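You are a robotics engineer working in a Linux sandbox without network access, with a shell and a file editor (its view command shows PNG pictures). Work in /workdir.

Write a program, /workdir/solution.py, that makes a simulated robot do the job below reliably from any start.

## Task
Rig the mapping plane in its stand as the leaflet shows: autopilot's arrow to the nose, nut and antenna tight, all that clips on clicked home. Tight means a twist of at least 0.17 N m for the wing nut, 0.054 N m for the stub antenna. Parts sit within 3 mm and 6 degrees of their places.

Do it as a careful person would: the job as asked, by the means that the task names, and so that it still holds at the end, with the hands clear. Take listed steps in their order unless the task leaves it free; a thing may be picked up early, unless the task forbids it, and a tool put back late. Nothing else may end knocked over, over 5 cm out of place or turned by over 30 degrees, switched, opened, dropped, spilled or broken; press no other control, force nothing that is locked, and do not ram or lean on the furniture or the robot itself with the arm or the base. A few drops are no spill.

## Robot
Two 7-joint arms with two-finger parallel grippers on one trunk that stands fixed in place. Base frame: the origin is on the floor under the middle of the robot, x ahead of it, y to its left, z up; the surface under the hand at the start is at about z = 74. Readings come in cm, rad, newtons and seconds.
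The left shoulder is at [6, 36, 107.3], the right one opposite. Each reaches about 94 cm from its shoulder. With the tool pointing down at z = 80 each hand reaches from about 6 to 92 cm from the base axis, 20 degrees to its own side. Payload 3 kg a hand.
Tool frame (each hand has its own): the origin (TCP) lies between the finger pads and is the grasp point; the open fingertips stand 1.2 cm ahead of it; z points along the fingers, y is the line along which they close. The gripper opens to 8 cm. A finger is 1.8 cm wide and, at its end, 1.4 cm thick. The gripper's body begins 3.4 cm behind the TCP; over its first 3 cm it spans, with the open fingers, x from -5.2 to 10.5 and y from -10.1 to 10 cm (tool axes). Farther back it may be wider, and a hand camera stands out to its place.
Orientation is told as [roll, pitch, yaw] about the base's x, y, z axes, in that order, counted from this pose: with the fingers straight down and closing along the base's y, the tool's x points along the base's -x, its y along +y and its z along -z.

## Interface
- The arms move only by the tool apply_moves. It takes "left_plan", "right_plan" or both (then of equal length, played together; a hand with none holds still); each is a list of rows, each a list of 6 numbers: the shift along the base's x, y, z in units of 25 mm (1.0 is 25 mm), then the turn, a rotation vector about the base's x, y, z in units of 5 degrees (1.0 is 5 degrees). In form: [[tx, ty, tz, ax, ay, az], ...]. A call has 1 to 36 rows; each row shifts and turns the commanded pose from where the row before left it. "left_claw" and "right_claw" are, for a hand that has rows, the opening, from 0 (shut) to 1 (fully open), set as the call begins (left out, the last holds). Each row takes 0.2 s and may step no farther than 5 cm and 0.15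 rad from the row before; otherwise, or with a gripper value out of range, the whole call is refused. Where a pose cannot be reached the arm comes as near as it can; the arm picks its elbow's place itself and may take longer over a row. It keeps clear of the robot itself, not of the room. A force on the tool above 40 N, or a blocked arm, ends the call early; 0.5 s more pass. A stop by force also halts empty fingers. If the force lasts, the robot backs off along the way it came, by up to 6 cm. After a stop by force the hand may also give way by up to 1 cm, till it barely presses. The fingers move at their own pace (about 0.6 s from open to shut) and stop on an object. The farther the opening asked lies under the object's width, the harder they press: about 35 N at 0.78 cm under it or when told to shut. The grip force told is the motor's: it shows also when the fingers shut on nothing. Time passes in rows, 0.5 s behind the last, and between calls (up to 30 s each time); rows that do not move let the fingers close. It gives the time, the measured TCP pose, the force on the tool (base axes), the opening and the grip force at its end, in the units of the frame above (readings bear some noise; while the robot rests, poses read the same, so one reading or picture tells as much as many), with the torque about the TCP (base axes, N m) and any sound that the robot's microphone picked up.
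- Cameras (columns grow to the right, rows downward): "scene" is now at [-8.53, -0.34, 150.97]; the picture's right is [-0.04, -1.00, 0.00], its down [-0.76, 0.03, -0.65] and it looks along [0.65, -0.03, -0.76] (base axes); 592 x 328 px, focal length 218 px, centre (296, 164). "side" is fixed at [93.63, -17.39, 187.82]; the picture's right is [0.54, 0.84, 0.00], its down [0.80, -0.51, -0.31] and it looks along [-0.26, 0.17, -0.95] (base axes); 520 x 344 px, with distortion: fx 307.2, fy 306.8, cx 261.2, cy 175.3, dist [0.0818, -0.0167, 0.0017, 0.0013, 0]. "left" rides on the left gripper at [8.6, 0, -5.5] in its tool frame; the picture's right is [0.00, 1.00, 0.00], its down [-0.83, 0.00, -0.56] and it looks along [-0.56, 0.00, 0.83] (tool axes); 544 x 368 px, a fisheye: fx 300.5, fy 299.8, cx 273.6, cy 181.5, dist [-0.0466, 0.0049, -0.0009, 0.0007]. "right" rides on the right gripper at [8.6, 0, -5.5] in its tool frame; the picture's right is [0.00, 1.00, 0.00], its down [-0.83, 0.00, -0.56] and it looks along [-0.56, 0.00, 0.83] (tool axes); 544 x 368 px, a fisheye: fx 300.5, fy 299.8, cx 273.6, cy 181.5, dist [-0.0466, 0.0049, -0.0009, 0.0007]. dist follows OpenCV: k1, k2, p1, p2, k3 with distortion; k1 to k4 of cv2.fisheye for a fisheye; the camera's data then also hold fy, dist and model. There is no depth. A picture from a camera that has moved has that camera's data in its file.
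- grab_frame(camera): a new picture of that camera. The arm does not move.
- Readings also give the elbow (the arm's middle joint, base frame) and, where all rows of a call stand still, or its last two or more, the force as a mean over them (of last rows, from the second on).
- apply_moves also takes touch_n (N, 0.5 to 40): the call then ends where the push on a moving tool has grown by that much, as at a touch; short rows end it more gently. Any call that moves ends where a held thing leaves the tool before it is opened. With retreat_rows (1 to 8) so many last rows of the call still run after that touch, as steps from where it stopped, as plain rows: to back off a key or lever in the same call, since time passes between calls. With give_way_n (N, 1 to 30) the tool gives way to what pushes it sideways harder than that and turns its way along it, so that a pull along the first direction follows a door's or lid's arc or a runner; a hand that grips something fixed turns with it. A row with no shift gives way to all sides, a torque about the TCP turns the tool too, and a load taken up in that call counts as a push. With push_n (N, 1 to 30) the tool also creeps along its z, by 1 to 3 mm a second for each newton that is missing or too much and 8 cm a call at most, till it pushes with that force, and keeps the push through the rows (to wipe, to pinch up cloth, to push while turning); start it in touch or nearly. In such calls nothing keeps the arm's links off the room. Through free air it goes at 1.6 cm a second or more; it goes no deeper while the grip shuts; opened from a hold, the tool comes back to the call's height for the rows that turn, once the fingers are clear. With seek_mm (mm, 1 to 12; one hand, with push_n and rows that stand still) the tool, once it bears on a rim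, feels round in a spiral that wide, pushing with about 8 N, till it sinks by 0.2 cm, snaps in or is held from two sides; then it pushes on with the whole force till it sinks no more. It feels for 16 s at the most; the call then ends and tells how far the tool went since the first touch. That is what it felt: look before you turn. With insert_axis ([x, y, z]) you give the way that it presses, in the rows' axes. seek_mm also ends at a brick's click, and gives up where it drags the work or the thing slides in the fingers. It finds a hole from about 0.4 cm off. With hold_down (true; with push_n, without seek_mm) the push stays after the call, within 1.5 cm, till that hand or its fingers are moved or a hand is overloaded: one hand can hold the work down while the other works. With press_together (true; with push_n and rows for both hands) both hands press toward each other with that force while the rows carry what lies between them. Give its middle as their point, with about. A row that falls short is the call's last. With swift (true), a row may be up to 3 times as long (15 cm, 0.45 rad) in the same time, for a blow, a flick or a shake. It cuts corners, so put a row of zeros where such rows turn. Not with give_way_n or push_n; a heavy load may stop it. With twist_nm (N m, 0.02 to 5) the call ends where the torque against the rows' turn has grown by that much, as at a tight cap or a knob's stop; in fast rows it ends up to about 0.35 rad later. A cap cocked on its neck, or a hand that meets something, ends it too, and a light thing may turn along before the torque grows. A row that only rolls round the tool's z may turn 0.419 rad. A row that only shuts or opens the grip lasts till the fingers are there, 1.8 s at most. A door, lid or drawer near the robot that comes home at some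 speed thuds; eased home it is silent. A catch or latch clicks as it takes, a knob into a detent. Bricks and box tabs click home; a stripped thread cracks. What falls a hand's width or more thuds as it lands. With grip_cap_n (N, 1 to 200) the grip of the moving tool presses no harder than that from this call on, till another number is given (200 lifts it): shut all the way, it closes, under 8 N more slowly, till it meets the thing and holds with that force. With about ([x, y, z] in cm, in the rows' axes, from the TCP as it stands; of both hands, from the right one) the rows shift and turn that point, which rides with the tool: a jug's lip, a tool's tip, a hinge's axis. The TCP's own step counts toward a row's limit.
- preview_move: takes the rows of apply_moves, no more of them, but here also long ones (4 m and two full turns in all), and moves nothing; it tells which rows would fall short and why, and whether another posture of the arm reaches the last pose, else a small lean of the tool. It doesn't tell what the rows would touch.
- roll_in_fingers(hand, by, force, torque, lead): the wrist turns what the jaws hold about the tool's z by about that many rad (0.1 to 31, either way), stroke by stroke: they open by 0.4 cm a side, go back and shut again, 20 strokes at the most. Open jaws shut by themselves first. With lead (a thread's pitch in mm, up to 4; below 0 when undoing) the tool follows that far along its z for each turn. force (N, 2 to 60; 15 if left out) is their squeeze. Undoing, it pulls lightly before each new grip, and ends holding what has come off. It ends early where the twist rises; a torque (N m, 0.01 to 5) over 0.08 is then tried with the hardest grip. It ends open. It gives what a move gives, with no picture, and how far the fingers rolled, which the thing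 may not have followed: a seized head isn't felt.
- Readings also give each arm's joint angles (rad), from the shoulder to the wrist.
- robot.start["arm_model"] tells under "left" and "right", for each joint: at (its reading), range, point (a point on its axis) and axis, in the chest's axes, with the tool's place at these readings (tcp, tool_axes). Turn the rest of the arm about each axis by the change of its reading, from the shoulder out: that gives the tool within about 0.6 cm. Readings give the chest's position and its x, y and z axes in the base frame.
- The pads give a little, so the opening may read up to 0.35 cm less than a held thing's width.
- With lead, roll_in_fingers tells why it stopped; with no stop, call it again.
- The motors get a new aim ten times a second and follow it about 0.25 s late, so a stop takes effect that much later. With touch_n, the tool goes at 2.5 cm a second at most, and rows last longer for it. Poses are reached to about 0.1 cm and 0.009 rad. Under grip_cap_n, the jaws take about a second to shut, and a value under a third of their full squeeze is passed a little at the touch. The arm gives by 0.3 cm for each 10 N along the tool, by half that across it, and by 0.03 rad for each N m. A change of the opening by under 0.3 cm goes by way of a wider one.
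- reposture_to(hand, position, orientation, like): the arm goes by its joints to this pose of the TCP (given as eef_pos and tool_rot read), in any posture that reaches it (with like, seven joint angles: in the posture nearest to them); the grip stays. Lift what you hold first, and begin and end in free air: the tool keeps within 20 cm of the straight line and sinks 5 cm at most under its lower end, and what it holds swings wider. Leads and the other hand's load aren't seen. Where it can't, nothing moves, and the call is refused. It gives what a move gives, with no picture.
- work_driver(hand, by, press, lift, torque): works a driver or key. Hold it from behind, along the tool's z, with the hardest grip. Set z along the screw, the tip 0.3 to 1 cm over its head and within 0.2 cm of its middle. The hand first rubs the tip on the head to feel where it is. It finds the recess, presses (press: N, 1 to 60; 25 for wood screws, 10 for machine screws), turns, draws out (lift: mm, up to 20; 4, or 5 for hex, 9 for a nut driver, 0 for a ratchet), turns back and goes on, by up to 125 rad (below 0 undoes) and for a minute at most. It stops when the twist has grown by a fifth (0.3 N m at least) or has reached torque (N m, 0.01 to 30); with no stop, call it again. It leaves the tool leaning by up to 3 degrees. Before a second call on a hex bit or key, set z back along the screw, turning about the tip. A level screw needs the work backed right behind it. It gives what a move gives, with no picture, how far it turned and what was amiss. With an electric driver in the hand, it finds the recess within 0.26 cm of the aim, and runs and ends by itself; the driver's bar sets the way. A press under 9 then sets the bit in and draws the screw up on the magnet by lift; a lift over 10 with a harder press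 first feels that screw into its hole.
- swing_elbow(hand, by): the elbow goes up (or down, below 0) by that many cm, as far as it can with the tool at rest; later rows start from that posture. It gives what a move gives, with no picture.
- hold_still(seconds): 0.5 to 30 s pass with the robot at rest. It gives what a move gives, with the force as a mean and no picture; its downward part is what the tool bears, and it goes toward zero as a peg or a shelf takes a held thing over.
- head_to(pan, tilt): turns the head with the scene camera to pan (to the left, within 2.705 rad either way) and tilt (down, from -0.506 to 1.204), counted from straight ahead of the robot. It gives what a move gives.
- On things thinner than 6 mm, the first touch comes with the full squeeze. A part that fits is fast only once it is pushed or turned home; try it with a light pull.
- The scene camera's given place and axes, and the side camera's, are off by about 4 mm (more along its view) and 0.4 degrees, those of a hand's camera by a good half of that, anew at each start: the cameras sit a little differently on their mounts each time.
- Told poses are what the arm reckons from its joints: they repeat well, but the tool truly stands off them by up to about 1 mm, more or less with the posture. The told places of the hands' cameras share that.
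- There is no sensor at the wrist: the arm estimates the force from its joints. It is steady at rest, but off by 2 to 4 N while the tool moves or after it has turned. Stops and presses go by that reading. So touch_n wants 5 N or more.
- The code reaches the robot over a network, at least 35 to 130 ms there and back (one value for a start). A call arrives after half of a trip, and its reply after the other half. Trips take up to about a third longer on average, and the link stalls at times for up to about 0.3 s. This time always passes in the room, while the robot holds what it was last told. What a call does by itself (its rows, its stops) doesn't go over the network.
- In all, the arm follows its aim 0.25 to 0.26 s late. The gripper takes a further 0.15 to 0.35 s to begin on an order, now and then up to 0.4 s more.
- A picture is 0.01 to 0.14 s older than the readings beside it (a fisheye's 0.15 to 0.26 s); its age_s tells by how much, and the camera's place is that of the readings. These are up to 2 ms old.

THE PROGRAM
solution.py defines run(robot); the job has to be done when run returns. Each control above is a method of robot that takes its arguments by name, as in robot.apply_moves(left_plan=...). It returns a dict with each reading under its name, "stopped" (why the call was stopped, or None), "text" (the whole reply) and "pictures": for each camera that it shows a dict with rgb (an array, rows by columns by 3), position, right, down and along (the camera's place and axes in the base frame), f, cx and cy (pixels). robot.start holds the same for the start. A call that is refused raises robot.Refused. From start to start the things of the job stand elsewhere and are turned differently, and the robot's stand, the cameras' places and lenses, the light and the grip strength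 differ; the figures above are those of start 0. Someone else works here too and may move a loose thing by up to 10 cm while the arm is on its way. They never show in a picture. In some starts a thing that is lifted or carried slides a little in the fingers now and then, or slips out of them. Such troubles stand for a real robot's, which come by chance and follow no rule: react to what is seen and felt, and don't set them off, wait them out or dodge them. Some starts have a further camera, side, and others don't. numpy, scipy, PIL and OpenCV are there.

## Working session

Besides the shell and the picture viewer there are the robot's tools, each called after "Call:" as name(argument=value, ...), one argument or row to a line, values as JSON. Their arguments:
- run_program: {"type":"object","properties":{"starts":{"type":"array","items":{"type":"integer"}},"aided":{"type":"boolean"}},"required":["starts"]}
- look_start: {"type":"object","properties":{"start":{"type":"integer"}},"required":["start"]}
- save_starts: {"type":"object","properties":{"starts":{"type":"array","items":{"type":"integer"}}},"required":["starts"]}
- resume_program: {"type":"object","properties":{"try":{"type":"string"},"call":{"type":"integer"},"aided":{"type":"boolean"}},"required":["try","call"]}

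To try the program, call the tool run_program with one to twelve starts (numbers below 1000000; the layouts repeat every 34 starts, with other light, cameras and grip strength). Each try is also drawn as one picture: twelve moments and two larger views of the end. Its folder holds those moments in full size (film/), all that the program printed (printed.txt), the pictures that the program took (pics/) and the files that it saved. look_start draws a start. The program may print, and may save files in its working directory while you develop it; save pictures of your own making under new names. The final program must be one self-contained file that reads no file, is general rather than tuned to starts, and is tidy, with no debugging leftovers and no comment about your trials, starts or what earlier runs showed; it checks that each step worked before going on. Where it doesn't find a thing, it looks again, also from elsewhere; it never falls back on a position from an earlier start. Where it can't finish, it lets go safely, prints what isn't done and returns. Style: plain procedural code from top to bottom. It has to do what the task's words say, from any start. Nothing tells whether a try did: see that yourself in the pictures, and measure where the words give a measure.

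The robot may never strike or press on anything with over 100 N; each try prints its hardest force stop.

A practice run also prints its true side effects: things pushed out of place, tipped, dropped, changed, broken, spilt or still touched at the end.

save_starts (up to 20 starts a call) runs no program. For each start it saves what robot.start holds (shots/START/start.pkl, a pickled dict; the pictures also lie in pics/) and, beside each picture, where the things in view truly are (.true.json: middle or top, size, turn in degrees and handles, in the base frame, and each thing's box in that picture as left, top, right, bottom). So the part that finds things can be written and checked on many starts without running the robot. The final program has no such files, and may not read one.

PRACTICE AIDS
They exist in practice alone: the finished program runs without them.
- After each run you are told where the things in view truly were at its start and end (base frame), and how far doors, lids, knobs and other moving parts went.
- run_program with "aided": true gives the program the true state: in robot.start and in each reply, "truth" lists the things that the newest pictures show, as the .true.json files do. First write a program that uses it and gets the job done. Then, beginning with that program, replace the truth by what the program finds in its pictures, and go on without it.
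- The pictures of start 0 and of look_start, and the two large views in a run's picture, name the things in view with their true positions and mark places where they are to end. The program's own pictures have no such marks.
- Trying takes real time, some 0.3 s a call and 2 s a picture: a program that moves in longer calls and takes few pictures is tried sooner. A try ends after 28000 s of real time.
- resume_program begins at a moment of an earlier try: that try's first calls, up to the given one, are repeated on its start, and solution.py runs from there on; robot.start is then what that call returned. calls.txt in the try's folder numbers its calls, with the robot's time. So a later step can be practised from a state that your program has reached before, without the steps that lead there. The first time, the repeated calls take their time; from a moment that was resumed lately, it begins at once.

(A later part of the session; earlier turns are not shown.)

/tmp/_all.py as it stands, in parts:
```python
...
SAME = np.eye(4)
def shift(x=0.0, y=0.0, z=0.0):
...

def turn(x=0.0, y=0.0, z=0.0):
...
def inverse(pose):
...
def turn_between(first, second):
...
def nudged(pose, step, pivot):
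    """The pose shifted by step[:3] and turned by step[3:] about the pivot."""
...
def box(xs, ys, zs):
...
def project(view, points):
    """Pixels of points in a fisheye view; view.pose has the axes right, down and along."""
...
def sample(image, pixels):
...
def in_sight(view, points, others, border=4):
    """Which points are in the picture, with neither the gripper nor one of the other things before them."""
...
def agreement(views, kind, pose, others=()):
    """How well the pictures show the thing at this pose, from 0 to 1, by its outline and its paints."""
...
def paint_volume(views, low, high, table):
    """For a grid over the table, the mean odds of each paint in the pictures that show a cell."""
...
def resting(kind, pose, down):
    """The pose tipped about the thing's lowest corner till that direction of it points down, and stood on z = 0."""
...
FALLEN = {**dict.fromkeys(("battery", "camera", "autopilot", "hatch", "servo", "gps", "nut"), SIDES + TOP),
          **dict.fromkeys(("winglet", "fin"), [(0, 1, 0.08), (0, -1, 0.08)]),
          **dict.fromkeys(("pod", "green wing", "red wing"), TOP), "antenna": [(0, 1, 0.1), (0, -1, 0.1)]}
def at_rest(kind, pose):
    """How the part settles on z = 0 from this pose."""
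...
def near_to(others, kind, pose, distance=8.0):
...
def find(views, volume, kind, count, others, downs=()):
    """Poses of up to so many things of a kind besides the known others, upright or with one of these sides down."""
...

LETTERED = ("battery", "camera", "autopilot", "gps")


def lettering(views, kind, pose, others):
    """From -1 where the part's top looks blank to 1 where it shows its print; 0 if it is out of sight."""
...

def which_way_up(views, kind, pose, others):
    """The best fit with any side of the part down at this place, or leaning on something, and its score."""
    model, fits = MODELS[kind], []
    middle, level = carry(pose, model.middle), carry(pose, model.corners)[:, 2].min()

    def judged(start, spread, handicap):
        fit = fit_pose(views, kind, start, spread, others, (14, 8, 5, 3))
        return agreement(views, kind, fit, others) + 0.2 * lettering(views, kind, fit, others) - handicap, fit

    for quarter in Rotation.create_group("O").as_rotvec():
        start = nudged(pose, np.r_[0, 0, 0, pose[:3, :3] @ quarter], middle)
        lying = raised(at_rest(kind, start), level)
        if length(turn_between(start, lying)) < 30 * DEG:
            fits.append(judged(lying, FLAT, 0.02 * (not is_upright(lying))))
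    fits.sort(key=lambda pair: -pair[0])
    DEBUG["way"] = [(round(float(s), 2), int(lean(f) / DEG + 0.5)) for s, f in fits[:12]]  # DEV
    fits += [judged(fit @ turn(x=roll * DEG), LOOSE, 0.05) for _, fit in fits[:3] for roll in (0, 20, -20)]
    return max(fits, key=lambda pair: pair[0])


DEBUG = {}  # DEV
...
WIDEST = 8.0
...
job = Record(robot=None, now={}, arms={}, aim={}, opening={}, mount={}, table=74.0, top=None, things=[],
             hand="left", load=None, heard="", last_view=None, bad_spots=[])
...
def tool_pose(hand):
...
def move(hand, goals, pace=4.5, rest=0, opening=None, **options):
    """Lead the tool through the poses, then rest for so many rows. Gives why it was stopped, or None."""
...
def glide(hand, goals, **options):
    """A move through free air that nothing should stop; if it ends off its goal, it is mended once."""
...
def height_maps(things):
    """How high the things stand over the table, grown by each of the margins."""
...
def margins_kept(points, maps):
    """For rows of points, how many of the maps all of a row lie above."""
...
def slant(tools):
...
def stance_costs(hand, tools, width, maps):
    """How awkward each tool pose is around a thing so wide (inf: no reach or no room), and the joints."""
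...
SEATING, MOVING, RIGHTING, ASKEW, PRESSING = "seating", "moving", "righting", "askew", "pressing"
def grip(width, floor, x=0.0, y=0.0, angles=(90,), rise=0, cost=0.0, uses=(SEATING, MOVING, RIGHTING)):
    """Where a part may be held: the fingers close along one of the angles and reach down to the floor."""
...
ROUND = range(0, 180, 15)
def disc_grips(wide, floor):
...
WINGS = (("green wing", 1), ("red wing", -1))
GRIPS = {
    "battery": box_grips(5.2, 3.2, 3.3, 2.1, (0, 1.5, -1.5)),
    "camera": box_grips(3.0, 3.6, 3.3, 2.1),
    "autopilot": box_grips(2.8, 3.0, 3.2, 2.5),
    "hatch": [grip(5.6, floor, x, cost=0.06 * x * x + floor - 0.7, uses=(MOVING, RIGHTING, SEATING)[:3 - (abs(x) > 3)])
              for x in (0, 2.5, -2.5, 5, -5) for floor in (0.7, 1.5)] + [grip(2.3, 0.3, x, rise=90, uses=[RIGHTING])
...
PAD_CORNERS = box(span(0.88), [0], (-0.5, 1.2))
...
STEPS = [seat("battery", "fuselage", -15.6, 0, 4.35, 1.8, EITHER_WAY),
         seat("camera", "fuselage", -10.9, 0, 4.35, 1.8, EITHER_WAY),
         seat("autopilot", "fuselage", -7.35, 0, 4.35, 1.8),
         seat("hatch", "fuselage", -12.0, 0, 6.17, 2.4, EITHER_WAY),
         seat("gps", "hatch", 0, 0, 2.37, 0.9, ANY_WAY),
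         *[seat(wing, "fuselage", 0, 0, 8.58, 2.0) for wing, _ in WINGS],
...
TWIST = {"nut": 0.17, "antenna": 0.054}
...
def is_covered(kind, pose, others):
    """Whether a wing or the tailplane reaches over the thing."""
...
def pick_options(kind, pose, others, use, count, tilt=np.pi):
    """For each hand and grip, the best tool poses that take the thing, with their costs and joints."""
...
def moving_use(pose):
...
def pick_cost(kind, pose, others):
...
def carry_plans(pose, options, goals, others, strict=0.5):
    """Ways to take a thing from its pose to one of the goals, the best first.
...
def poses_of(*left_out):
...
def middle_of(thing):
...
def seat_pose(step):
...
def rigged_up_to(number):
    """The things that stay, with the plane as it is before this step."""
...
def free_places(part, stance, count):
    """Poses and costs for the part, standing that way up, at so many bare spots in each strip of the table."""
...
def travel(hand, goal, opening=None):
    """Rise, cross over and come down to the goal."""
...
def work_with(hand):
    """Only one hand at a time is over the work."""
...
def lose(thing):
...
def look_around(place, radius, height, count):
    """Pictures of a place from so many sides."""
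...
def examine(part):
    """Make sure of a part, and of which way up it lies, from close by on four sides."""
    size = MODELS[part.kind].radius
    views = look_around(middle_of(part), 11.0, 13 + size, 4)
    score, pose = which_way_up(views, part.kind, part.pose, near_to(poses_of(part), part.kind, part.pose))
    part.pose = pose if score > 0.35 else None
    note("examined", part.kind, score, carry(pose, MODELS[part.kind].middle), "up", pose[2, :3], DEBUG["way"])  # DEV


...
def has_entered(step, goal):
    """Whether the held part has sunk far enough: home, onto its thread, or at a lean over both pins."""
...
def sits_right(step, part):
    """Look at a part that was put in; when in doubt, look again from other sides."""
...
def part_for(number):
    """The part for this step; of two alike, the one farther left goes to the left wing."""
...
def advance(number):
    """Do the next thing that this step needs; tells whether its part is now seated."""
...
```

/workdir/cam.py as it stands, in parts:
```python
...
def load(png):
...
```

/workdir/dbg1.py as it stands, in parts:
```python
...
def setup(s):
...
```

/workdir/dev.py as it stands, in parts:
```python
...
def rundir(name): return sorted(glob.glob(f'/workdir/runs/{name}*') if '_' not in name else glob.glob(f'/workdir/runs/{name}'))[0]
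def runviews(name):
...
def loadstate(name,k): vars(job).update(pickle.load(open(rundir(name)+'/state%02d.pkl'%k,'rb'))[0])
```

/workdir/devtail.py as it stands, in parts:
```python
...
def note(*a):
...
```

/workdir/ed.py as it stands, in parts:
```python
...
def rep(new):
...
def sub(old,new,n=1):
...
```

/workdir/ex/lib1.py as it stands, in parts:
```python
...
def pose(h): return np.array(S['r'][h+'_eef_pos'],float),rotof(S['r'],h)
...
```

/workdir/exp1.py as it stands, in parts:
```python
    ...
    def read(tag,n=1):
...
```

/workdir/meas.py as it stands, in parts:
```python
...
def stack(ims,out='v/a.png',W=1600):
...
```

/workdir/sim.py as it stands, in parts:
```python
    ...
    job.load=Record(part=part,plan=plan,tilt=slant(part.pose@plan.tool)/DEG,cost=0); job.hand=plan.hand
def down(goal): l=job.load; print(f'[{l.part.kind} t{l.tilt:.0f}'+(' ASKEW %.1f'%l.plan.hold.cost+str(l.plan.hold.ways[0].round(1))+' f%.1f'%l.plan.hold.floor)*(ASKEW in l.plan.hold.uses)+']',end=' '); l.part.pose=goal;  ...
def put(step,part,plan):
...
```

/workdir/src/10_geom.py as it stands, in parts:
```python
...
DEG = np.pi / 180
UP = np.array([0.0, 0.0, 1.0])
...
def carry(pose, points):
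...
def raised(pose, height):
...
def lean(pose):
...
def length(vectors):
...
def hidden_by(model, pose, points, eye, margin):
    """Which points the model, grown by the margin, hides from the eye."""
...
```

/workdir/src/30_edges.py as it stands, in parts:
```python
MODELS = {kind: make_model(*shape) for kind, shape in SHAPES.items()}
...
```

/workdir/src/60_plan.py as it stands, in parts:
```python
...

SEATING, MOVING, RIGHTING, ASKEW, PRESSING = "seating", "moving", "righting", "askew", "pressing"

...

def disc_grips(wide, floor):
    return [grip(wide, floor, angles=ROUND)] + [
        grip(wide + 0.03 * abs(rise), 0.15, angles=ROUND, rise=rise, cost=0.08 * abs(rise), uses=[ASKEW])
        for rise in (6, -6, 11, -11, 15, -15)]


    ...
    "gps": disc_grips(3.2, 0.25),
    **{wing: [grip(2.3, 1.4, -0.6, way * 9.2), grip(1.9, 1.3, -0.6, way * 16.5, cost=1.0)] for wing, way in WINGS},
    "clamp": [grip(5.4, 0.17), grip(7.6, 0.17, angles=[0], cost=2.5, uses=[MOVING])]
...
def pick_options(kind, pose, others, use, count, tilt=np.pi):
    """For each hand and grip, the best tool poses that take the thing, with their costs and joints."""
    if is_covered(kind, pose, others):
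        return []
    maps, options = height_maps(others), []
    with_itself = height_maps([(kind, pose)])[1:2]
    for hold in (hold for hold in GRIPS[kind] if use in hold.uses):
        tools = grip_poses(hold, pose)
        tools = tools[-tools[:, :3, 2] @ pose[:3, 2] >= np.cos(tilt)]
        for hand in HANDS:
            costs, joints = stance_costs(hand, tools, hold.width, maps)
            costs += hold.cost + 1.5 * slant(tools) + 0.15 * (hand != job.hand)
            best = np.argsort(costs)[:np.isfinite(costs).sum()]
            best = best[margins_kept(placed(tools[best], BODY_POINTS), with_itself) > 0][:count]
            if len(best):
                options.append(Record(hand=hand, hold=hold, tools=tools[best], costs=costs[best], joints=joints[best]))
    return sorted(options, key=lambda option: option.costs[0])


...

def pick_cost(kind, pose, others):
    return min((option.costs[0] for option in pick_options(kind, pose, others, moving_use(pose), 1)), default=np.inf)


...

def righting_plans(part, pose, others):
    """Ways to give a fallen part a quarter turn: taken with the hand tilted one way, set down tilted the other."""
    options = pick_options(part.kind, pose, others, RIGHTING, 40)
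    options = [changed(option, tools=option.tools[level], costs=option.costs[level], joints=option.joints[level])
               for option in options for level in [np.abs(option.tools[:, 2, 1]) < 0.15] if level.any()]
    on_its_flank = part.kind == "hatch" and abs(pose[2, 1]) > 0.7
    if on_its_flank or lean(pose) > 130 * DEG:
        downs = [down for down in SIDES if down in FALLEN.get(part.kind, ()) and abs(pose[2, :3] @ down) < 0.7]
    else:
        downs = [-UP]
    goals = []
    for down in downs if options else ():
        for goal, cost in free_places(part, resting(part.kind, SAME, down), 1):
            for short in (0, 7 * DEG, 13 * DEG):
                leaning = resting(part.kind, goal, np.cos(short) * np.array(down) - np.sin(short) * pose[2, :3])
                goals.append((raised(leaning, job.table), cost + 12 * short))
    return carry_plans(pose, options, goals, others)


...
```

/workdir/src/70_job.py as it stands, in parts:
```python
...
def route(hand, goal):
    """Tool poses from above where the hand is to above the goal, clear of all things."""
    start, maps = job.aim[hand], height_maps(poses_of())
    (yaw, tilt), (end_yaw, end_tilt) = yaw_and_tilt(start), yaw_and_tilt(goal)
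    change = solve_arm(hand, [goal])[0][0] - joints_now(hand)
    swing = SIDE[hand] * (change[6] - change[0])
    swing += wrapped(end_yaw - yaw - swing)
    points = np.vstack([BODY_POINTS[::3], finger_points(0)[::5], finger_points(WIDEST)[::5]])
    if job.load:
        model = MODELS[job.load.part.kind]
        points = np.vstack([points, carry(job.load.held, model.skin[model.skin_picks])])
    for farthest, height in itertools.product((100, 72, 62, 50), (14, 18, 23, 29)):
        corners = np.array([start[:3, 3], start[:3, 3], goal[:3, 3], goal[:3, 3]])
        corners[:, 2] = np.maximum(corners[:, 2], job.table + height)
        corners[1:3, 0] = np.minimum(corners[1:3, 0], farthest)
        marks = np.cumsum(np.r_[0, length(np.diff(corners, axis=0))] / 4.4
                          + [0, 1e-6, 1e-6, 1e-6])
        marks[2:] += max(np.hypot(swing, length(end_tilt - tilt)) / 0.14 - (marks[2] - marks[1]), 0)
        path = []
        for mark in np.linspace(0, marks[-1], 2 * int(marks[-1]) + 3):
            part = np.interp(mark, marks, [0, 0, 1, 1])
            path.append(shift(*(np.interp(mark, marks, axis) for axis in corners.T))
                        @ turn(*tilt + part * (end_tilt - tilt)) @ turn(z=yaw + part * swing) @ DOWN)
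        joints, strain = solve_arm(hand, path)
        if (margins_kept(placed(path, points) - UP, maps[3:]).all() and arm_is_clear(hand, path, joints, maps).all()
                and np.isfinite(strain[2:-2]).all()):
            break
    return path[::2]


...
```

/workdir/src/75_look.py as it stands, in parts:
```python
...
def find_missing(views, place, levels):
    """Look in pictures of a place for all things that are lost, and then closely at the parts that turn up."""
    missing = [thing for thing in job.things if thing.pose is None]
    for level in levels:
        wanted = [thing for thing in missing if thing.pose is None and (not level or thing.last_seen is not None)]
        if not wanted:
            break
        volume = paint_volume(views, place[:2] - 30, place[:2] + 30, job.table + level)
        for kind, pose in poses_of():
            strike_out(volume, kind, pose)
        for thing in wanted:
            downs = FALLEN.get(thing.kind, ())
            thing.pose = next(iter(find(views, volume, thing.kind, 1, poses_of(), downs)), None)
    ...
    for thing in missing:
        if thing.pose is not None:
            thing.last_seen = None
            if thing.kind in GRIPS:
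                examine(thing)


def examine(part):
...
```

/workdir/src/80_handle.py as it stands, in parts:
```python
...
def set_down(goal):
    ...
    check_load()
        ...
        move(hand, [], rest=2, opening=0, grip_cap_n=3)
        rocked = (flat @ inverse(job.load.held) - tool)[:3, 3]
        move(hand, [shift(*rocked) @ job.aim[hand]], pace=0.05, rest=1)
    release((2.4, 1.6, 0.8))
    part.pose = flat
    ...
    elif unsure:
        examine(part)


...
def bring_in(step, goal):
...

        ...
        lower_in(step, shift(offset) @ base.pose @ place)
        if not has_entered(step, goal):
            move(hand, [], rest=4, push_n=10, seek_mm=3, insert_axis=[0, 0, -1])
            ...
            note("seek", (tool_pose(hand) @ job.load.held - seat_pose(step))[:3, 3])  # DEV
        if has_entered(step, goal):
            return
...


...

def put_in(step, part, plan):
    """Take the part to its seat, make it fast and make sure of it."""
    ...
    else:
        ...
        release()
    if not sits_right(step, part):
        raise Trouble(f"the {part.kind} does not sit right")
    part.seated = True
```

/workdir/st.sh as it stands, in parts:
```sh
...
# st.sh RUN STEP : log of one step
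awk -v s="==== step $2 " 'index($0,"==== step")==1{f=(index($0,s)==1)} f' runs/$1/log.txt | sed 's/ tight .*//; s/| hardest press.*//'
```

```bash
cd /workdir && python - <<'E'
from ed import *
rep('''def disc_grips(wide, floor):
    return [grip(wide, floor, angles=ROUND)] + [
        grip(wide + 0.02 * abs(rise), 0.6, angles=range(0, 180, 6), rise=rise, cost=0.08 * abs(rise), uses=[ASKEW])
        for rise in (6, -6, 11, -11)]''')
rep('''def is_covered(kind, pose, others, margin):
    """Whether a wing or the tailplane reaches over the thing, or within this margin of it."""
    points = carry(pose, MODELS[kind].skin[MODELS[kind].skin_picks])
    return any(hidden_by(MODELS[other], place, points, points[0] + 1e4 * UP, margin).any()
               for other, place in others if other.endswith(("wing", "tailplane"))
               and carry(place, MODELS[other].middle)[2] > points[:, 2].mean() + 0.5)''')
sub('''    if is_covered(kind, pose, others):
        return []''','''    if is_covered(kind, pose, others, 0.1):
        return []''')
rep('''def pick_cost(kind, pose, others):
    options = [] if is_covered(kind, pose, others, 1.2) else pick_options(kind, pose, others, moving_use(pose), 1)
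    return options[0].costs[0] if options else np.inf''')
rep('''def has_entered(step, slack):
    """Whether the held part has clicked, or sunk onto its thread or to its seat, less this slack."""
    height = (tool_pose(job.hand) @ job.load.held - seat_pose(step))[2, 3]
    return "snap" in job.heard or height < (0.7 if step.kind in TWIST else 0.25 + slack)''')
sub('if not has_entered(step, goal):','if not has_entered(step, 2.5 * lean(goal)):')
sub('if has_entered(step, goal):','if has_entered(step, np.clip(9 * (lean(goal) - 0.03), 2.5 * lean(goal), 1.0)):')
sub('''def put_in(step, part, plan):''','''def press_flat(step, part):
    """If a plate has stuck on its pins, press it down with a fingertip on either side of them."""
    if part.pose is None or length((part.pose - seat_pose(step))[:2, 3]) > 0.5:
        return False
    options = pick_options(part.kind, seat_pose(step), poses_of(part), PRESSING, 1)
    if not options:
        return False
    hand, tool = options[0].hand, options[0].tools[0]
    note("press flat", hand, slant(tool) / DEG)  # DEV
    work_with(hand)
    travel(hand, raised(tool, 7), 1.5)
    glide(hand, [raised(tool, step.depth + 0.5)], pace=1.5)
    move(hand, [raised(tool, -0.4)], pace=0.14, touch_n=14)
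    glide(hand, [raised(tool, 7)], pace=2.1, rest=1)
    return True


def put_in(step, part, plan):''')
sub('''    if not sits_right(step, part):
        raise''','''    if not (sits_right(step, part) or press_flat(step, part) and sits_right(step, part)):
        raise''')
E
grep -n "def hidden_by" -A28 src/10_geom.py src/30_edges.py | cut -d- -f2- | head -34
cat > t1.py <<'E'
from dbg1 import *
for s in (17,20,2,0):
    F=setup(s)
    for o in pick_options('tailplane',seat_pose(STEPS[15]),rigged_up_to(15),PRESSING,1): print(s,o.hand,o.costs,slant(o.tools)/DEG,o.tools[0][:3,3],o.tools[0][:3,0])
E
python t1.py; timeout 500 python sim.py 17 20 & timeout 500 python sim.py 27 18; wait
```

```text
src/10_geom.py:186:def hidden_by(model, pose, points, eye, margin):
187-    """Which points the model, grown by the margin, hides from the eye."""
188-    back = inverse(pose)
189-    points, eye = carry(back, points), carry(back, eye)
190-    rays = eye - points
191-    along = np.clip(((model.middle - points) * rays).sum(1) / (rays * rays).sum(1), 0, 1)
192-    near = length(points + along[:, None] * rays - model.middle) < model.radius + max(margin, 0)
193-    hidden = np.zeros(len(points), bool)
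194-    if near.any():
195-        offsets = model.planes[:, 3:] - np.float32(margin)
196-        at_point = model.planes[:, :3] @ points[near].astype(np.float32).T + offsets
197-        drop = at_point - (model.planes[:, :3] @ eye.astype(np.float32)[:, None] + offsets)
198-        drop[np.abs(drop) < 1e-6] = 1e-6
199-        crossing = at_point / drop
200-        enter = np.maximum.reduceat(np.where(drop > 0, crossing, 0), model.first_planes)
201-        leave = np.minimum.reduceat(np.where(drop < 0, crossing, 1), model.first_planes)
202-        hidden[near] = (np.maximum(enter, 0) < np.minimum(leave, 1)).any(0)
203-    return hidden
17 left [2.688] [36.] [86.72  -0.045 84.288] [ 0.809 -0.001  0.588]
17 right [2.805] [36.] [86.72  -0.045 84.288] [ 0.809 -0.001  0.588]
20 right [2.264] [30.001] [86.797 -5.194 84.264] [0.866 0.001 0.5  ]
2 right [1.777] [16.] [81.797 -5.168 84.164] [-0.961 -0.001 -0.276]
2 left [2.246] [30.] [81.719 -5.168 84.246] [0.866 0.001 0.5  ]
0 left [1.202] [0.082] [77.012 10.093 83.985] [-1.    -0.001  0.   ]
0 right [2.246] [24.] [76.871 10.092 84.237] [0.914 0.001 0.407]
17: [autopilot t8] [winglet t0] [winglet t0] [SLIDE tailplane 6 t23] [hatch t16] [nut t37 ASKEW 0.9[1.  0.  0.2] f0.6] [servo t31 ASKEW 1.2[0.2 1.  0.2] f1.1] [clamp t16] [servo t0] [tailplane t24] [fin t0] [pod t20] tailplane(19.7 t41 L9) antenna(2.4 t0 L2) 47s
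27: [autopilot t24] [antenna t24] [SLIDE clamp 4 t27] [red wing t0] [SLIDE tailplane 9 t16] [pod t16] [clamp t30] [winglet t8] [winglet t8] [servo t30] [tailplane t0] tailplane(19.4 t41 L9) [fin t8] antenna(2.5 t0 L1) 56s
20: [SLIDE tailplane 9 t16] [tailplane t8] [fin t0] [winglet t0] [winglet t0] [servo t8] [clamp t16] [nut t36] [servo t16] [pod t14] tailplane(12.1 t36 L4) [antenna t24] 26s
18: [battery t8] [SLIDE tailplane 4 t20] [antenna t8] [antenna t0] [clamp t8] [nut t0] [tailplane t36] [pod t16] [winglet t8] [winglet t8] clamp(4.6 t24 L0) [servo t0] [fin t0] [servo t16] [pod t26] tailplane(21.8 t36 L11) antenna(2.7 t0 L1) 22s
```

```bash
cd /workdir && cat ex.py; grep -E "^(examined|pick|TROUBLE|set down|looked for hatch|in hand hatch|touch)" runs/013_start36/log.txt | grep -v -E "pick (battery|camera|auto)" | head -44 | sed 's/ tight .*//' | cut -c1-230; sed -n 120,184p src/10_geom.py
```

```text
"""ex.py RUN kind nth : the views of the nth examination"""
from dev import *
name,kind,k=sys.argv[1],sys.argv[2],int(sys.argv[3])
V=runviews(name); L=open(rundir(name)+'/log.txt').read()
n=int(re.findall(r'view (\d+)\nexamined '+kind,L)[k]); print(n)
vs=[V[k] for k in range(n-3,n+1)]
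stack([cv2.resize(gam(v.image,.8),None,fx=.72,fy=.72,interpolation=cv2.INTER_AREA) for v in vs])
touch [-0.00 -0.06 -0.08]
set down share 1 leaning 0.00 unsure False
touch [0.07 0.00 -0.02]
touch [0.03 -0.07 0.04]
pick servo right cost 3.42 [0.00 0.00 2.11] w 3.15 ASKEW tilt 35.50 to [68.00 -56.00 74.00] lean 0.22 0.00
TROUBLE stopped in row 3 (right hand): the held thing left the tool; the commanded pose is now the measured one
examined servo 0.72 [75.27 -11.17 74.44] up [-0.00 1.00 0.00] ((0.72 90) (0.70 90) (0.52 90) (0.52 90) (0.51 90) (0.51 90) (0.49 90) (0.48 90) (0.38 90) (0.37 90) (0.26 0) (0.26 0))
pick fin right cost -0.95 [1.30 0.00 7.05] w 0.60  tilt 8.00 to [76.20 -58.00 74.00] lean 0.11 0.00
set down share 1 leaning 0.00 unsure False
pick hatch left cost 1.49 [0.00 0.00 2.35] w 5.60  tilt 1.18 to [53.41 -5.09 80.20] lean 1.20 0.31
TROUBLE the hatch is not where it was
looked for hatch 0 (0.93 0.10) [77.02 14.75 76.52]
examined hatch 0.95 [77.07 14.74 74.68] up [0.00 0.01 -1.00] ((0.95 180) (0.95 180) (0.92 0) (0.90 0) (0.27 88) (0.25 88) (0.23 92) (0.23 92) (0.04 90) (0.04 91) (0.04 90) (0.03 90))
pick hatch left cost 1.74 [0.00 0.00 1.55] w 5.60  tilt 24.00 to [50.70 14.41 81.11] lean 179.52 97.00
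in hand hatch wide [0.03 0.00 0.04] [-0.52 -0.02 -0.18] 0.87
set down share 0 leaning 7.00 unsure True
examined hatch 0.90 [51.27 14.74 80.90] up [1.00 -0.00 0.00] ((0.90 90) (0.89 90) (0.82 90) (0.79 90) (0.15 90) (0.15 90) (0.11 90) (0.10 90) (0.07 91) (0.07 89) (0.07 89) (0.07 91))
pick hatch left cost -0.45 [2.50 0.00 1.55] w 5.60  tilt 54.00 to [50.00 14.00 74.00] lean 89.77 0.00
in hand hatch wide [0.05 0.01 -0.04] [-0.45 0.51 -0.18] 0.90
set down share 1 leaning 0.00 unsure True
examined hatch 0.93 [50.03 13.99 74.74] up [-0.00 0.01 -1.00] ((0.93 179) (0.92 179) (0.89 0) (0.89 0) (0.21 88) (0.20 89) (0.19 88) (0.19 89) (0.05 91) (0.04 90) (0.04 91) (0.04 90))
pick hatch left cost -1.22 [0.00 0.00 1.55] w 5.60  tilt 30.00 to [50.00 12.35 80.88] lean 179.50 90.00
TROUBLE stopped in row 12 (left hand): the held thing left the tool; the commanded pose is now the measured one
looked for hatch 0 (0.95 0.10 0.06) [50.13 16.54 76.48]
examined hatch 0.95 [50.17 16.59 74.66] up [-0.00 0.01 -1.00] ((0.95 180) (0.95 180) (0.91 0) (0.90 0) (0.26 92) (0.25 92) (0.24 88) (0.24 88) (0.05 91) (0.04 91) (0.04 90) (0.03 90))
pick hatch left cost -1.18 [0.00 0.00 1.55] w 5.60  tilt 30.00 to [50.00 12.35 80.88] lean 179.57 90.00
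in hand hatch wide [-0.04 0.00 -0.04] [0.01 0.30 -0.04] 0.96
set down share 1 leaning 0.00 unsure True
examined hatch 0.82 [50.00 12.88 80.92] up [1.00 -0.00 -0.00] ((0.82 90) (0.81 90) (0.78 90) (0.74 90) (0.13 90) (0.13 90) (0.11 90) (0.11 90) (0.07 91) (0.06 91) (0.06 89) (0.06 89))
pick hatch left cost -0.03 [0.00 0.00 2.35] w 5.60  tilt 54.00 to [50.00 14.00 74.00] lean 90.12 0.00
in hand hatch wide [0.07 0.01 0.40] [-0.26 0.08 0.14] 0.15
set down share 1 leaning 0.00 unsure True
examined hatch 0.42 [48.72 14.10 75.67] up [0.00 0.01 1.00] ((0.40 0) (0.38 0) (0.38 179) (0.37 179) (0.14 89) (0.14 88) (0.13 89) (0.13 88) (0.06 91) (0.06 92) (0.06 91) (0.06 0))
pick hatch right cost 0.72 [0.00 0.00 1.55] w 5.60  tilt 0.71 to [53.41 -5.09 80.20] lean 0.71 0.31
in hand hatch wide [-0.06 0.01 -0.02] [-0.30 -0.29 -0.06] 0.41
in hand hatch wide [-0.02 0.01 -0.02] [-0.11 -0.21 -0.08] 0.42
touch [0.06 0.08 2.10]
in hand hatch wide [-0.04 0.00 -0.01] [-0.51 -3.58 0.16] 0.45
touch [0.03 -0.01 1.92]
in hand hatch wide [-0.01 0.01 -0.00] [-0.22 -3.57 0.20] 0.44
touch [0.18 0.04 1.85]
in hand hatch wide [0.03 0.01 0.00] [0.08 -3.73 0.28] 0.45
touch [-0.19 0.05 1.87]
TROUBLE the hatch does not go in
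    """Points spread over a triangle, no farther apart than the spacing."""
    a, b, c = np.roll(corners, -np.argmin(length(np.roll(corners, -1, 0) - corners)), 0)
    levels = np.linspace(0, 1, int(max(length(a - c), length(b - c)) / spacing) + 2)
    counts = (levels * length(a - b) / spacing).astype(int) + 2
    across = (np.arange(counts.sum()) - np.repeat(np.cumsum(counts) - counts, counts)) / np.repeat(counts - 1, counts)
    return c + np.repeat(levels, counts)[:, None] * (a - c + across[:, None] * (b - a))


def thinned(points, spacing):
    """Indices of one point from each cube of the given size."""
    cells = np.round(points / spacing).astype(np.int64) + 4096
    return np.unique(cells @ [1, 8192, 8192 ** 2], return_index=True)[1]


def spread_out(points, count):
    """Indices of so many points, each as far as can be from those before it."""
    chosen, distance = [], length(points - points.mean(0)) + 1e3
    for _ in range(count):
        chosen.append(distance.argmax() if distance.max() > 0 else len(chosen) % len(points))
        distance = np.minimum(distance, length(points - points[chosen[-1]]))
    return np.array(chosen, int)


def make_model(solids, marks=(), spacing=0.2):
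    """Faces, edge points and surface points of a thing.

    solids are (colour, corner points) of convex pieces; marks are (colour
    around it, anticlockwise outline) of holes in faces that look up.
    """
    corners = np.vstack([points for _, points in list(solids) + list(marks)])
    planes, edges, skin, first = [], [], [], 0
    for colour, points in solids:
        hull = ConvexHull(points)
        normals = hull.equations[:, :3]
        planes.append(np.unique(hull.equations.round(4), axis=0))
        for face, triangle in enumerate(hull.simplices):
            dots = cover(points[triangle], 0.19)
            skin.append(np.hstack([dots, np.tile([*normals[face], colour], (len(dots), 1))]).astype(np.float32))
            for corner, other in enumerate(hull.neighbors[face]):
                if other > face and normals[face] @ normals[other] < 0.9999:
                    edges.append([*(first + np.delete(triangle, corner)), colour, *normals[face], *normals[other]])
        first += len(points)
    for colour, points in marks:
        for k, point in enumerate(points):
            inward = np.cross(UP, point - points[k - 1])
            edges.append([first + (k - 1) % len(points), first + k, colour, *UP, *inward / length(inward)])
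        first += len(points)
    edges, skin = np.array(edges), np.vstack(skin)
    skin = skin[thinned(skin[:, :3], 0.15)]
    ends = edges[:, :2].astype(int)
    sides = corners[ends[:, 1]] - corners[ends[:, 0]]
    counts = np.ceil(length(sides) / spacing).astype(int)
    edge = np.repeat(np.arange(len(edges)), counts)
    part = (np.arange(len(edge)) - (np.cumsum(counts) - counts)[edge] + 0.5) / counts[edge]
    middle = (corners.min(0) + corners.max(0)) / 2
    return Record(
        corners=corners, middle=middle, radius=length(corners - middle).max(),
        planes=np.vstack(planes).astype(np.float32), first_planes=np.cumsum([0] + [len(p) for p in planes[:-1]]),
        edge_points=corners[ends[edge, 0]] + part[:, None] * sides[edge], edge_ways=sides[edge],
        edge_faces=edges[edge, 3:].reshape(-1, 2, 3), edge_colours=edges[edge, 2].astype(int),
        edge_lengths=(length(sides) / counts)[edge],
        edge_ends=ends[edge], edge_part=part,  # DEV
        skin=skin[:, :3], skin_normals=skin[:, 3:6], skin_colours=skin[:, 6].astype(int),
        skin_picks=np.random.default_rng(0).permutation(len(skin))[:700])
```

```bash
cd /workdir && cat > t1.py <<'E'
from dev import *
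name='013_start36'
V=runviews(name); L=open(rundir(name)+'/log.txt').read()
N=[int(n) for n in re.findall(r'view (\d+)\nexamined hatch',L)]; print(N)
vs=[V[k] for k in (N[0]-1,N[1]-3,N[1]-2,N[1]-1,N[5]-3,N[5]-1)]
stack([cv2.resize(gam(v.image,.8),None,fx=.72,fy=.72,interpolation=cv2.INTER_AREA) for v in vs])
E
python t1.py
```

```text
[56, 64, 72, 81, 89, 97]
```

View /workdir/v/a.png

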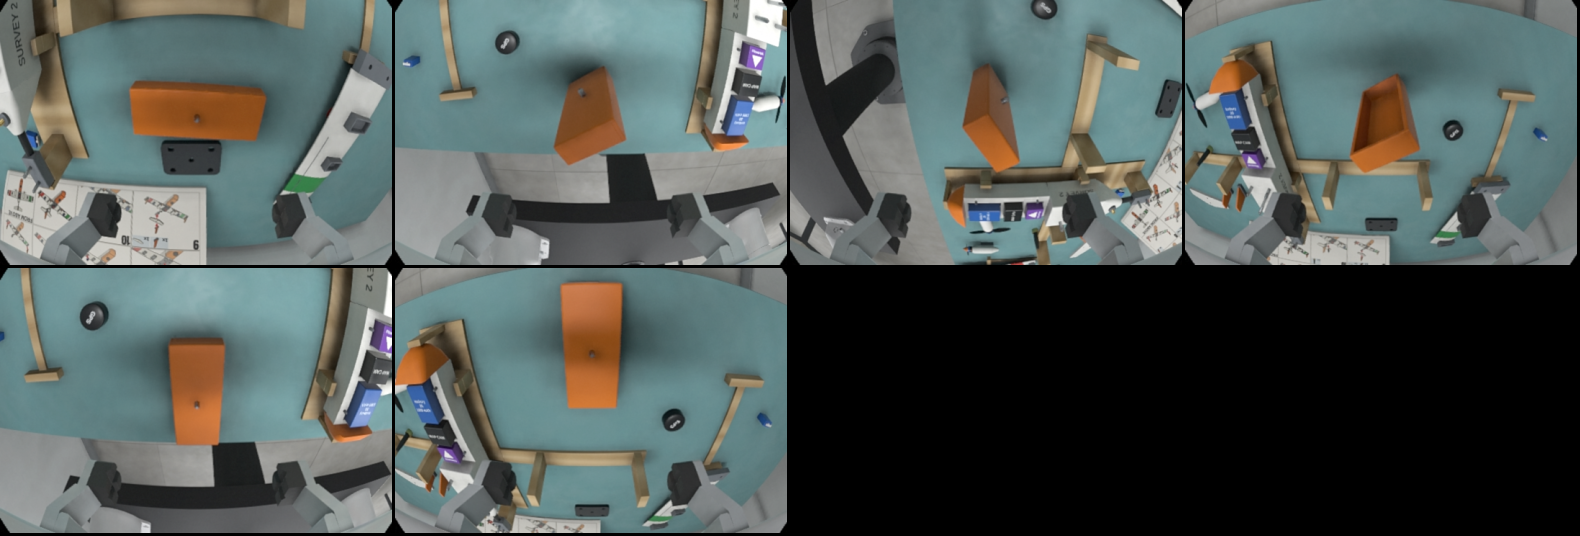

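```bash
cd /workdir && python - <<'E'
from ed import *
sub('''LETTERED = ("battery", "camera", "autopilot", "gps")


def lettering(''','''# The height of the face that bears a print, or the hatch's peg.
MARKED = {"battery": 3.3, "camera": 3.3, "autopilot": 3.25, "gps": 1.4, "hatch": 2.6}


def top_marks(''')
rep('''def top_marks(views, kind, pose, others):
    """From -1 where the part's top looks blank to 1 where it shows its mark; 0 if it is out of sight."""
    grid = np.linspace(-0.9, 0.9, 31)
    points, votes = carry(pose, box(grid, grid, [MARKED.get(kind, 0)])), []
    for view in views if kind in MARKED else ():
        ray = view.pose[:3, 3] - points.mean(0)
        if ray @ pose[:3, 2] > 0.3 * length(ray) and in_sight(view, points[::7], others).all():
            red, _, blue = np.log(sample(view.image, project(view, points)) + 25.0).T.reshape(3, 31, 31)
            face = red - blue if kind == "hatch" else red
            detail = cv2.GaussianBlur(face, None, 1.0) - cv2.GaussianBlur(face, None, 3.2)
            votes.append(np.clip((detail[3:-3, 3:-3].std() - 0.038) / 0.02, -1, 1))
            DEBUG.setdefault("marks", []).append(round(float(detail[3:-3, 3:-3].std()), 3))  # DEV
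    return np.mean(votes) if votes else 0.0''')
sub('''    middle, level = carry(pose, model.middle), carry(pose, model.corners)[:, 2].min()
''','''    middle, level = carry(pose, model.middle), max(carry(pose, model.corners)[:, 2].min(), table)
''')
sub('''        return agreement(views, kind, fit, others) + 0.2 * lettering(views, kind, fit, others) - handicap, fit''',
'''        handicap += 0.3 * max(table - 0.25 - carry(fit, model.corners)[:, 2].min(), 0)
        return agreement(views, kind, fit, others) + 0.2 * top_marks(views, kind, fit, others) - handicap, fit''')
sub('def which_way_up(views, kind, pose, others):','def which_way_up(views, kind, pose, others, table):')
sub('part.kind, part.pose))\n    part.pose = pose if score','part.kind, part.pose), job.table)\n    part.pose = pose if score')
E
cat > t1.py <<'E'
from dev import *
name='013_start36'
loadstate(name,3)
V=runviews(name); L=open(rundir(name)+'/log.txt').read()
for n,x,y in re.findall(r'view (\d+)\nexamined hatch \S+ \[(\S+) (\S+)',L):
    n=int(n); vs=[V[k] for k in range(n-3,n+1)]; place=np.array([float(x),float(y),74])
    oth=[(k,p) for k,p in poses_of() if k!='hatch']
    vol=paint_volume(vs,place[:2]-12,place[:2]+12,74.0); vol.top[:]=1
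    P=find(vs,vol,'hatch',1,oth,FALLEN['hatch'])
    if not P: print(n,'none'); continue
    DEBUG['marks']=[]
    s,p=which_way_up(vs,'hatch',P[0],near_to(oth,'hatch',P[0]),74.0)
    print(n,round(s,2),p[:3,3],p[:3,2],DEBUG['way'][:5],DEBUG['marks'][:30])
E
python t1.py
```

```text
56 1.13 [77.074 14.744 74.003] [-0.008 -0.001  1.   ] [(1.13, 0), (1.11, 0), (0.75, 179), (0.75, 179), (0.41, 88)] [0.1, 0.109, 0.097, 0.091, 0.1, 0.109, 0.097, 0.09, 0.029, 0.06, 0.06, 0.018, 0.075, 0.018, 0.028, 0.076, 0.087, 0.006, 0.005, 0.068, 0.068, 0.087, 0.006, 0.005, 0.1, 0.108, 0.097, 0.091, 0.099, 0.108]
64 1.1 [49.833 13.934 80.894] [0.872 0.49  0.004] [(1.1, 90), (1.09, 90), (0.62, 90), (0.59, 90), (0.13, 90)] [0.013, 0.013, 0.085, 0.085, 0.047, 0.034, 0.014, 0.015, 0.047, 0.034, 0.015, 0.015, 0.024, 0.025, 0.022, 0.014, 0.029, 0.013, 0.013, 0.024, 0.025, 0.022, 0.014, 0.028, 0.042, 0.046, 0.085, 0.085, 0.085, 0.085]
72 1.09 [50.034 13.996 73.995] [-0.003 -0.008  1.   ] [(1.09, 0), (1.09, 0), (0.73, 180), (0.72, 180), (0.41, 88)] [0.092, 0.101, 0.096, 0.107, 0.093, 0.101, 0.096, 0.107, 0.005, 0.018, 0.019, 0.007, 0.029, 0.006, 0.006, 0.03, 0.069, 0.004, 0.004, 0.068, 0.068, 0.07, 0.004, 0.005, 0.093, 0.101, 0.096, 0.107, 0.092, 0.102]
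81 1.12 [50.17  16.591 73.988] [-0.001 -0.007  1.   ] [(1.12, 0), (1.11, 0), (0.74, 180), (0.73, 180), (0.22, 90)] [0.082, 0.092, 0.097, 0.094, 0.082, 0.092, 0.097, 0.094, 0.007, 0.092, 0.093, 0.033, 0.081, 0.031, 0.006, 0.078, 0.026, 0.004, 0.004, 0.021, 0.021, 0.026, 0.004, 0.004, 0.082, 0.092, 0.097, 0.094, 0.082, 0.092]
89 1.02 [49.997 14.53  80.912] [-0.001 -1.    -0.002] [(1.02, 90), (1.01, 90), (0.58, 90), (0.53, 90), (0.35, 90)] [0.009, 0.009, 0.111, 0.112, 0.067, 0.068, 0.07, 0.007, 0.087, 0.063, 0.079, 0.07, 0.007, 0.087, 0.063, 0.078, 0.078, 0.006, 0.01, 0.008, 0.081, 0.005, 0.005, 0.09, 0.089, 0.078, 0.006, 0.01, 0.008, 0.081]
97 1.1 [46.991 14.097 74.008] [-0.003 -0.007  1.   ] [(1.1, 0), (1.1, 0), (0.75, 180), (0.74, 180), (0.44, 88)] [0.096, 0.103, 0.097, 0.09, 0.096, 0.103, 0.097, 0.09, 0.009, 0.038, 0.037, 0.057, 0.048, 0.057, 0.009, 0.069, 0.079, 0.004, 0.095, 0.072, 0.072, 0.079, 0.004, 0.097, 0.096, 0.103, 0.097, 0.09, 0.096, 0.102]
```

```bash
cd /workdir && python - <<'E'
from ed import *
rep('''def examine(part, least):
    """Make sure of a part, and of which way up it lies, from close by on four sides."""
    views = look_around(middle_of(part), 11.0, 13 + MODELS[part.kind].radius, 4)
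    others = near_to(poses_of(part), part.kind, part.pose)
    score, part.pose = which_way_up(views, part.kind, part.pose, others, job.table)
    note("examined", part.kind, score, middle_of(part), "up", part.pose[2, :3], DEBUG["way"])  # DEV
    if score < least:
        lose(part)''')
sub('''            thing.last_seen = None
            if thing.kind in GRIPS:
                examine(thing)
''','''            if thing.kind in GRIPS:
                examine(thing, 0.35)
            thing.last_seen = None
''')
sub('        examine(part)\n','        examine(part, 0.6)\n')
sub('''    **{wing: [grip(2.3, 1.4, -0.6, way * 9.2), grip(1.9, 1.3, -0.6, way * 16.5, cost=1.0)] for wing, way in WINGS},''',
'''    **{wing: [grip(2.3, 1.4, -0.6, way * 9.2), grip(1.9, 1.3, -0.6, way * 16.5, cost=1.0),
              grip(6.95, -0.6, 0.2, way * 26.3, [0], uses=[TURNING]),
              grip(7.4, -0.6, 0.15, way * 21, [0], uses=[RIGHTING])] for wing, way in WINGS},''')
sub('SEATING, MOVING, RIGHTING, ASKEW, PRESSING = "seating", "moving", "righting", "askew", "pressing"',
    'SEATING, MOVING, RIGHTING, TURNING, ASKEW, PRESSING = "seating", "moving", "righting", "turning", "askew", "pressing"')
sub('''def righting_plans(part, pose, others):
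    """Ways to give a fallen part a quarter turn: taken with the hand tilted one way, set down tilted the other."""
''','''def rocking_path(kind, pose, tool):
    """Tool poses that let a leaning part, which pivots between the fingers, down onto its foot."""
    corners, twist = carry(pose, MODELS[kind].corners), turn_between(pose, at_rest(kind, pose))
    pivot = corners[corners[:, 2].argmin()]
    path = [shift(*(nudged(tool, np.r_[0, 0, 0, share * twist], pivot) - tool)[:3, 3]) @ tool
            for share in np.linspace(0, 1, int(length(twist) / (2.5 * DEG)) + 2)]
    return [raised(tool, max(job.table + 0.1 - carry(tool, PAD_CORNERS)[:, 2].min(), 0)) for tool in path]


def turning_plans(part, pose, others):
    """Ways to turn a wing over: it is taken by its tip, stood on its root, and let down on the other side."""
    options, goals = pick_options(part.kind, pose, others, TURNING, 40), []
    to_root = -np.sign(MODELS[part.kind].middle) * (0, 1, 0)
    for (goal, cost), angle in itertools.product(free_places(part, SAME, 4) if options else (), (1.1, 1.25, 1.4)):
        leaning = resting(part.kind, goal, np.sin(angle) * to_root - np.cos(angle) * UP)
        goals.append((raised(leaning, job.table), cost + 4 * angle))
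    return [plan for plan in carry_plans(pose, options, goals, others)[:80] if np.isfinite(stance_costs(
        plan.hand, rocking_path(part.kind, plan.goal, plan.goal @ plan.tool)[::-5], WIDEST, height_maps(others))[0]).all()]


def righting_plans(part, pose, others):
    """Ways to give a fallen part a quarter turn: taken with the hand tilted one way, set down tilted the other."""
    if part.kind.endswith("wing") and lean(pose) > 130 * DEG:
        return turning_plans(part, pose, others)
''')
sub('''        rocked = (flat @ inverse(job.load.held) - tool)[:3, 3]
        move(hand, [shift(*rocked) @ job.aim[hand]], pace=0.05, rest=1)
''','''        move(hand, rocking_path(part.kind, job.aim[hand] @ job.load.held, job.aim[hand]), rest=1)
''')
sub('(14, 18, 23, 29)','(14, 18, 23, 29, 41)')
E
grep -n "def is_upright" -A3 src/*.py; cat exp2.py; cat build.py; sed -n 40,90p devtail.py
cat > t1.py <<'E'
from dbg1 import *
loadstate('013_start85',5)
L=open(rundir('013_start85')+'/log.txt').read()
print(re.findall(r'examined green wing.*',L)[:1])
E
python t1.py
```

```text
src/10_geom.py:45:def is_upright(pose):
src/10_geom.py-46-    return lean(pose) < 35 * DEG
src/10_geom.py-47-
src/10_geom.py-48-
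_DROP={2:[0,1,2,3,4],3:[15,16,17],34:[5,9,11,13],59:[5,6,7,8],68:[0,1,2,15,16,17]}
_CONF['steps']=_DROP.get(_START,[15,16,17])
_wb=would_be_shut_in
def would_be_shut_in(part, number): return part.step in _CONF['steps'] and _wb(part,number)
if _START in (51,52,61):
    GRIPS['tailplane']=GRIPS['tailplane'][:3]; STEPS[15].leans=np.array([11,13,15,16,17])*DEG
_bring=bring_in; _done=set()
def bring_in(step,goal):
    if _START in _DROP and step.kind not in _done and not (_START==59 and step.kind=='green wing') and not (_START==68 and step.kind=='tailplane'):
        _done.add(step.kind); h=job.hand; a=job.aim[h]
        glide(h,[raised(a,8)])
        move(h,[raised(a,11)@turn(y=.2)@turn(x=.15)],opening=WIDEST,pace=1.0); move(h,[],rest=4,opening=0)
        raise Trouble('test drop')
    return _bring(step,goal)
import glob,re,sys,os
"""build.py [final] [state=runs/.../stateNN.pkl] [last=N]"""
t=''.join(open(f).read() for f in sorted(glob.glob('/workdir/src/*.py')))
t=re.sub(r'(\d\.\d+)e0',r'\1',t); conf={}; extra=''
for a in sys.argv[1:]:
    if a.startswith('state='):
        import pickle
        conf['state']=os.path.abspath(a[6:]); print('resume at call',pickle.load(open(a[6:],'rb'))[1])
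    elif a.startswith('exp='): extra=open(a[4:]).read()
    elif '=' in a: conf[a.split('=')[0]]=eval(a.split('=')[1])
if 'final' in sys.argv:
    t=''.join(l for l in t.splitlines(True) if not l.rstrip().endswith('# DEV')); t=re.sub(r'\n{4,}','\n\n\n',t).rstrip('\n')+'\n'
else: t+=open('/workdir/devtail.py').read()+'_CONF = %r\n'%conf+extra
compile(t,'solution.py','exec'); open('/workdir/solution.py','w').write(t)
    _N.t0 = _time.time()
    if robot.start["clock"] > 1:
        state, _N.call = _pickle.load(open(_CONF["state"], "rb")); vars(job).update(state)
        job.robot, job.now = robot, dict(robot.start); _N.first = int(_CONF["state"][-6:-4])
        if "left_eef_pos" not in job.now: call("hold_still", seconds=0.5)
    else: _begin(robot)
def run(robot):
    if "clock" not in robot.start: robot.start["clock"] = 99
    try: _run(robot)
    except Exception:
        note("CRASH", _tb.format_exc()); print(_tb.format_exc()[-700:])
    note("==== end", "cpu %.0f" % _time.process_time(), "real %.0f" % (_time.time() - _N.t0))
['examined green wing 0.83 [62.52 20.32 75.69] up [0.22 0.02 -0.97] ((0.53 178) (0.17 1) (0.10 180) (0.07 0) (0.02 0) (0.01 0) (0.00 180) (-0.01 180))']
```

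```bash
cd /workdir && sed -i 's/l.part.pose=goal; job.load=None/l.part.pose=raised(at_rest(l.part.kind,goal),job.table); job.load=None; lean(goal)%(np.pi\/2)>.3 and print(f"L{lean(goal)\/DEG:.0f} s{slant(goal@l.plan.tool)\/DEG:.0f}",end=" ")/' sim.py && cat > t2.py <<'E'
from dbg1 import *
rng=np.random.default_rng(int(sys.argv[1]))
for s in rng.permutation(34)[:7]:
    F=setup(s)
    for n in range(5):
        p=part_for(n); p.pose=seat_pose(STEPS[n]); p.seated=True
    p=part_for(5); maps=height_maps(poses_of(p)); m=MODELS[p.kind]
    for _ in range(3000):
        P=shift(F[0,3]+rng.uniform(-18,18),F[1,3]+rng.uniform(0,40),74)@turn(z=rng.uniform(0,6.3))@shift(0,15)@resting(p.kind,turn(x=np.pi),(0,0,1))
        if margins_kept(carry(raised(P,.6),m.skin),maps[:1]): break
    p.pose=P; t=time.time(); print(s,P[:2,3].round(),P[:2,1].round(1),end=': ')
    try:
        for i in range(10):
            if advance(5): break
        else: print('LOOP')
    except Trouble as e: print('FAIL',e,end=' ')
    print('%.0fs'%(time.time()-t),flush=True)
E
timeout 560 python t2.py 1 > /tmp/a.txt 2>&1 & timeout 560 python t2.py 2 > /tmp/b.txt 2>&1; wait; cat /tmp/a.txt /tmp/b.txt
```

```text
29 [53. 14.] [-0.1  1. ]: [winglet t20 ASKEW 1.6[0.  0.9 0.3] f3.8] [servo t16] [green wing t8] L180 s8 [green wing t0] L180 s0 [green wing t0] L180 s0 [green wing t0] L180 s0 [green wing t0] L180 s0 [green wing t0] L180 s0 [green wing t0] L180 s0 [green wing t0] L180 s0 LOOP
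43s
33 [57. 44.] [-0.8 -0.7]: [servo t0] [green wing t8] [green wing t0] [green wing t0] [green wing t0] [green wing t0] [green wing t0] [green wing t0] [green wing t0] [green wing t0] LOOP
43s
6 [80. 44.] [-0.9 -0.5]: [clamp t16] [clamp t0] [clamp t0] [clamp t0] [clamp t0] [clamp t0] [servo t8 ASKEW 0.4[-0.2  1.   0. ] f1.2] [green wing t0] [green wing t0] [green wing t0] LOOP
12s
25 [85. 28.] [-1.  -0.1]: [clamp t8] [nut t36] [nut t0] [nut t0] [nut t0] [nut t0] [nut t0] [servo t16] [green wing t0] [green wing t0] LOOP
17s
3 [73. 31.] [-0.9  0.4]: [nut t8] [servo t24 ASKEW 0.8[0.3 0.9 0. ] f1.2] [green wing t0] [green wing t0] [green wing t0] [green wing t0] [green wing t0] [green wing t0] [green wing t0] [green wing t0] LOOP
67s
20 [53. 37.] [ 1.  -0.3]: [green wing t8] [green wing t8] [green wing t8] [green wing t8] [green wing t8] [green wing t8] [green wing t8] [green wing t8] [green wing t8] [green wing t8] LOOP
26s
Traceback (most recent call last):
  File "/workdir/t2.py", line 6, in <module>
    p=part_for(n); p.pose=seat_pose(STEPS[n]); p.seated=True
  File "/tmp/_all.py", line 2107, in part_for
    return alike[0]
           ~~~~~^^^
IndexError: list index out of range
26 [65.  8.] [0.5 0.8]: [green wing t0] [nut t16] [servo t41 ASKEW 1.2[-0.9  0.5  0. ] f1.2] [green wing t0] [green wing t0] [green wing t0] [green wing t0] [green wing t0] [green wing t0] [green wing t0] LOOP
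61s
Traceback (most recent call last):
  File "/workdir/t2.py", line 6, in <module>
    p=part_for(n); p.pose=seat_pose(STEPS[n]); p.seated=True
  File "/tmp/_all.py", line 2107, in part_for
    return alike[0]
           ~~~~~^^^
IndexError: list index out of range
```

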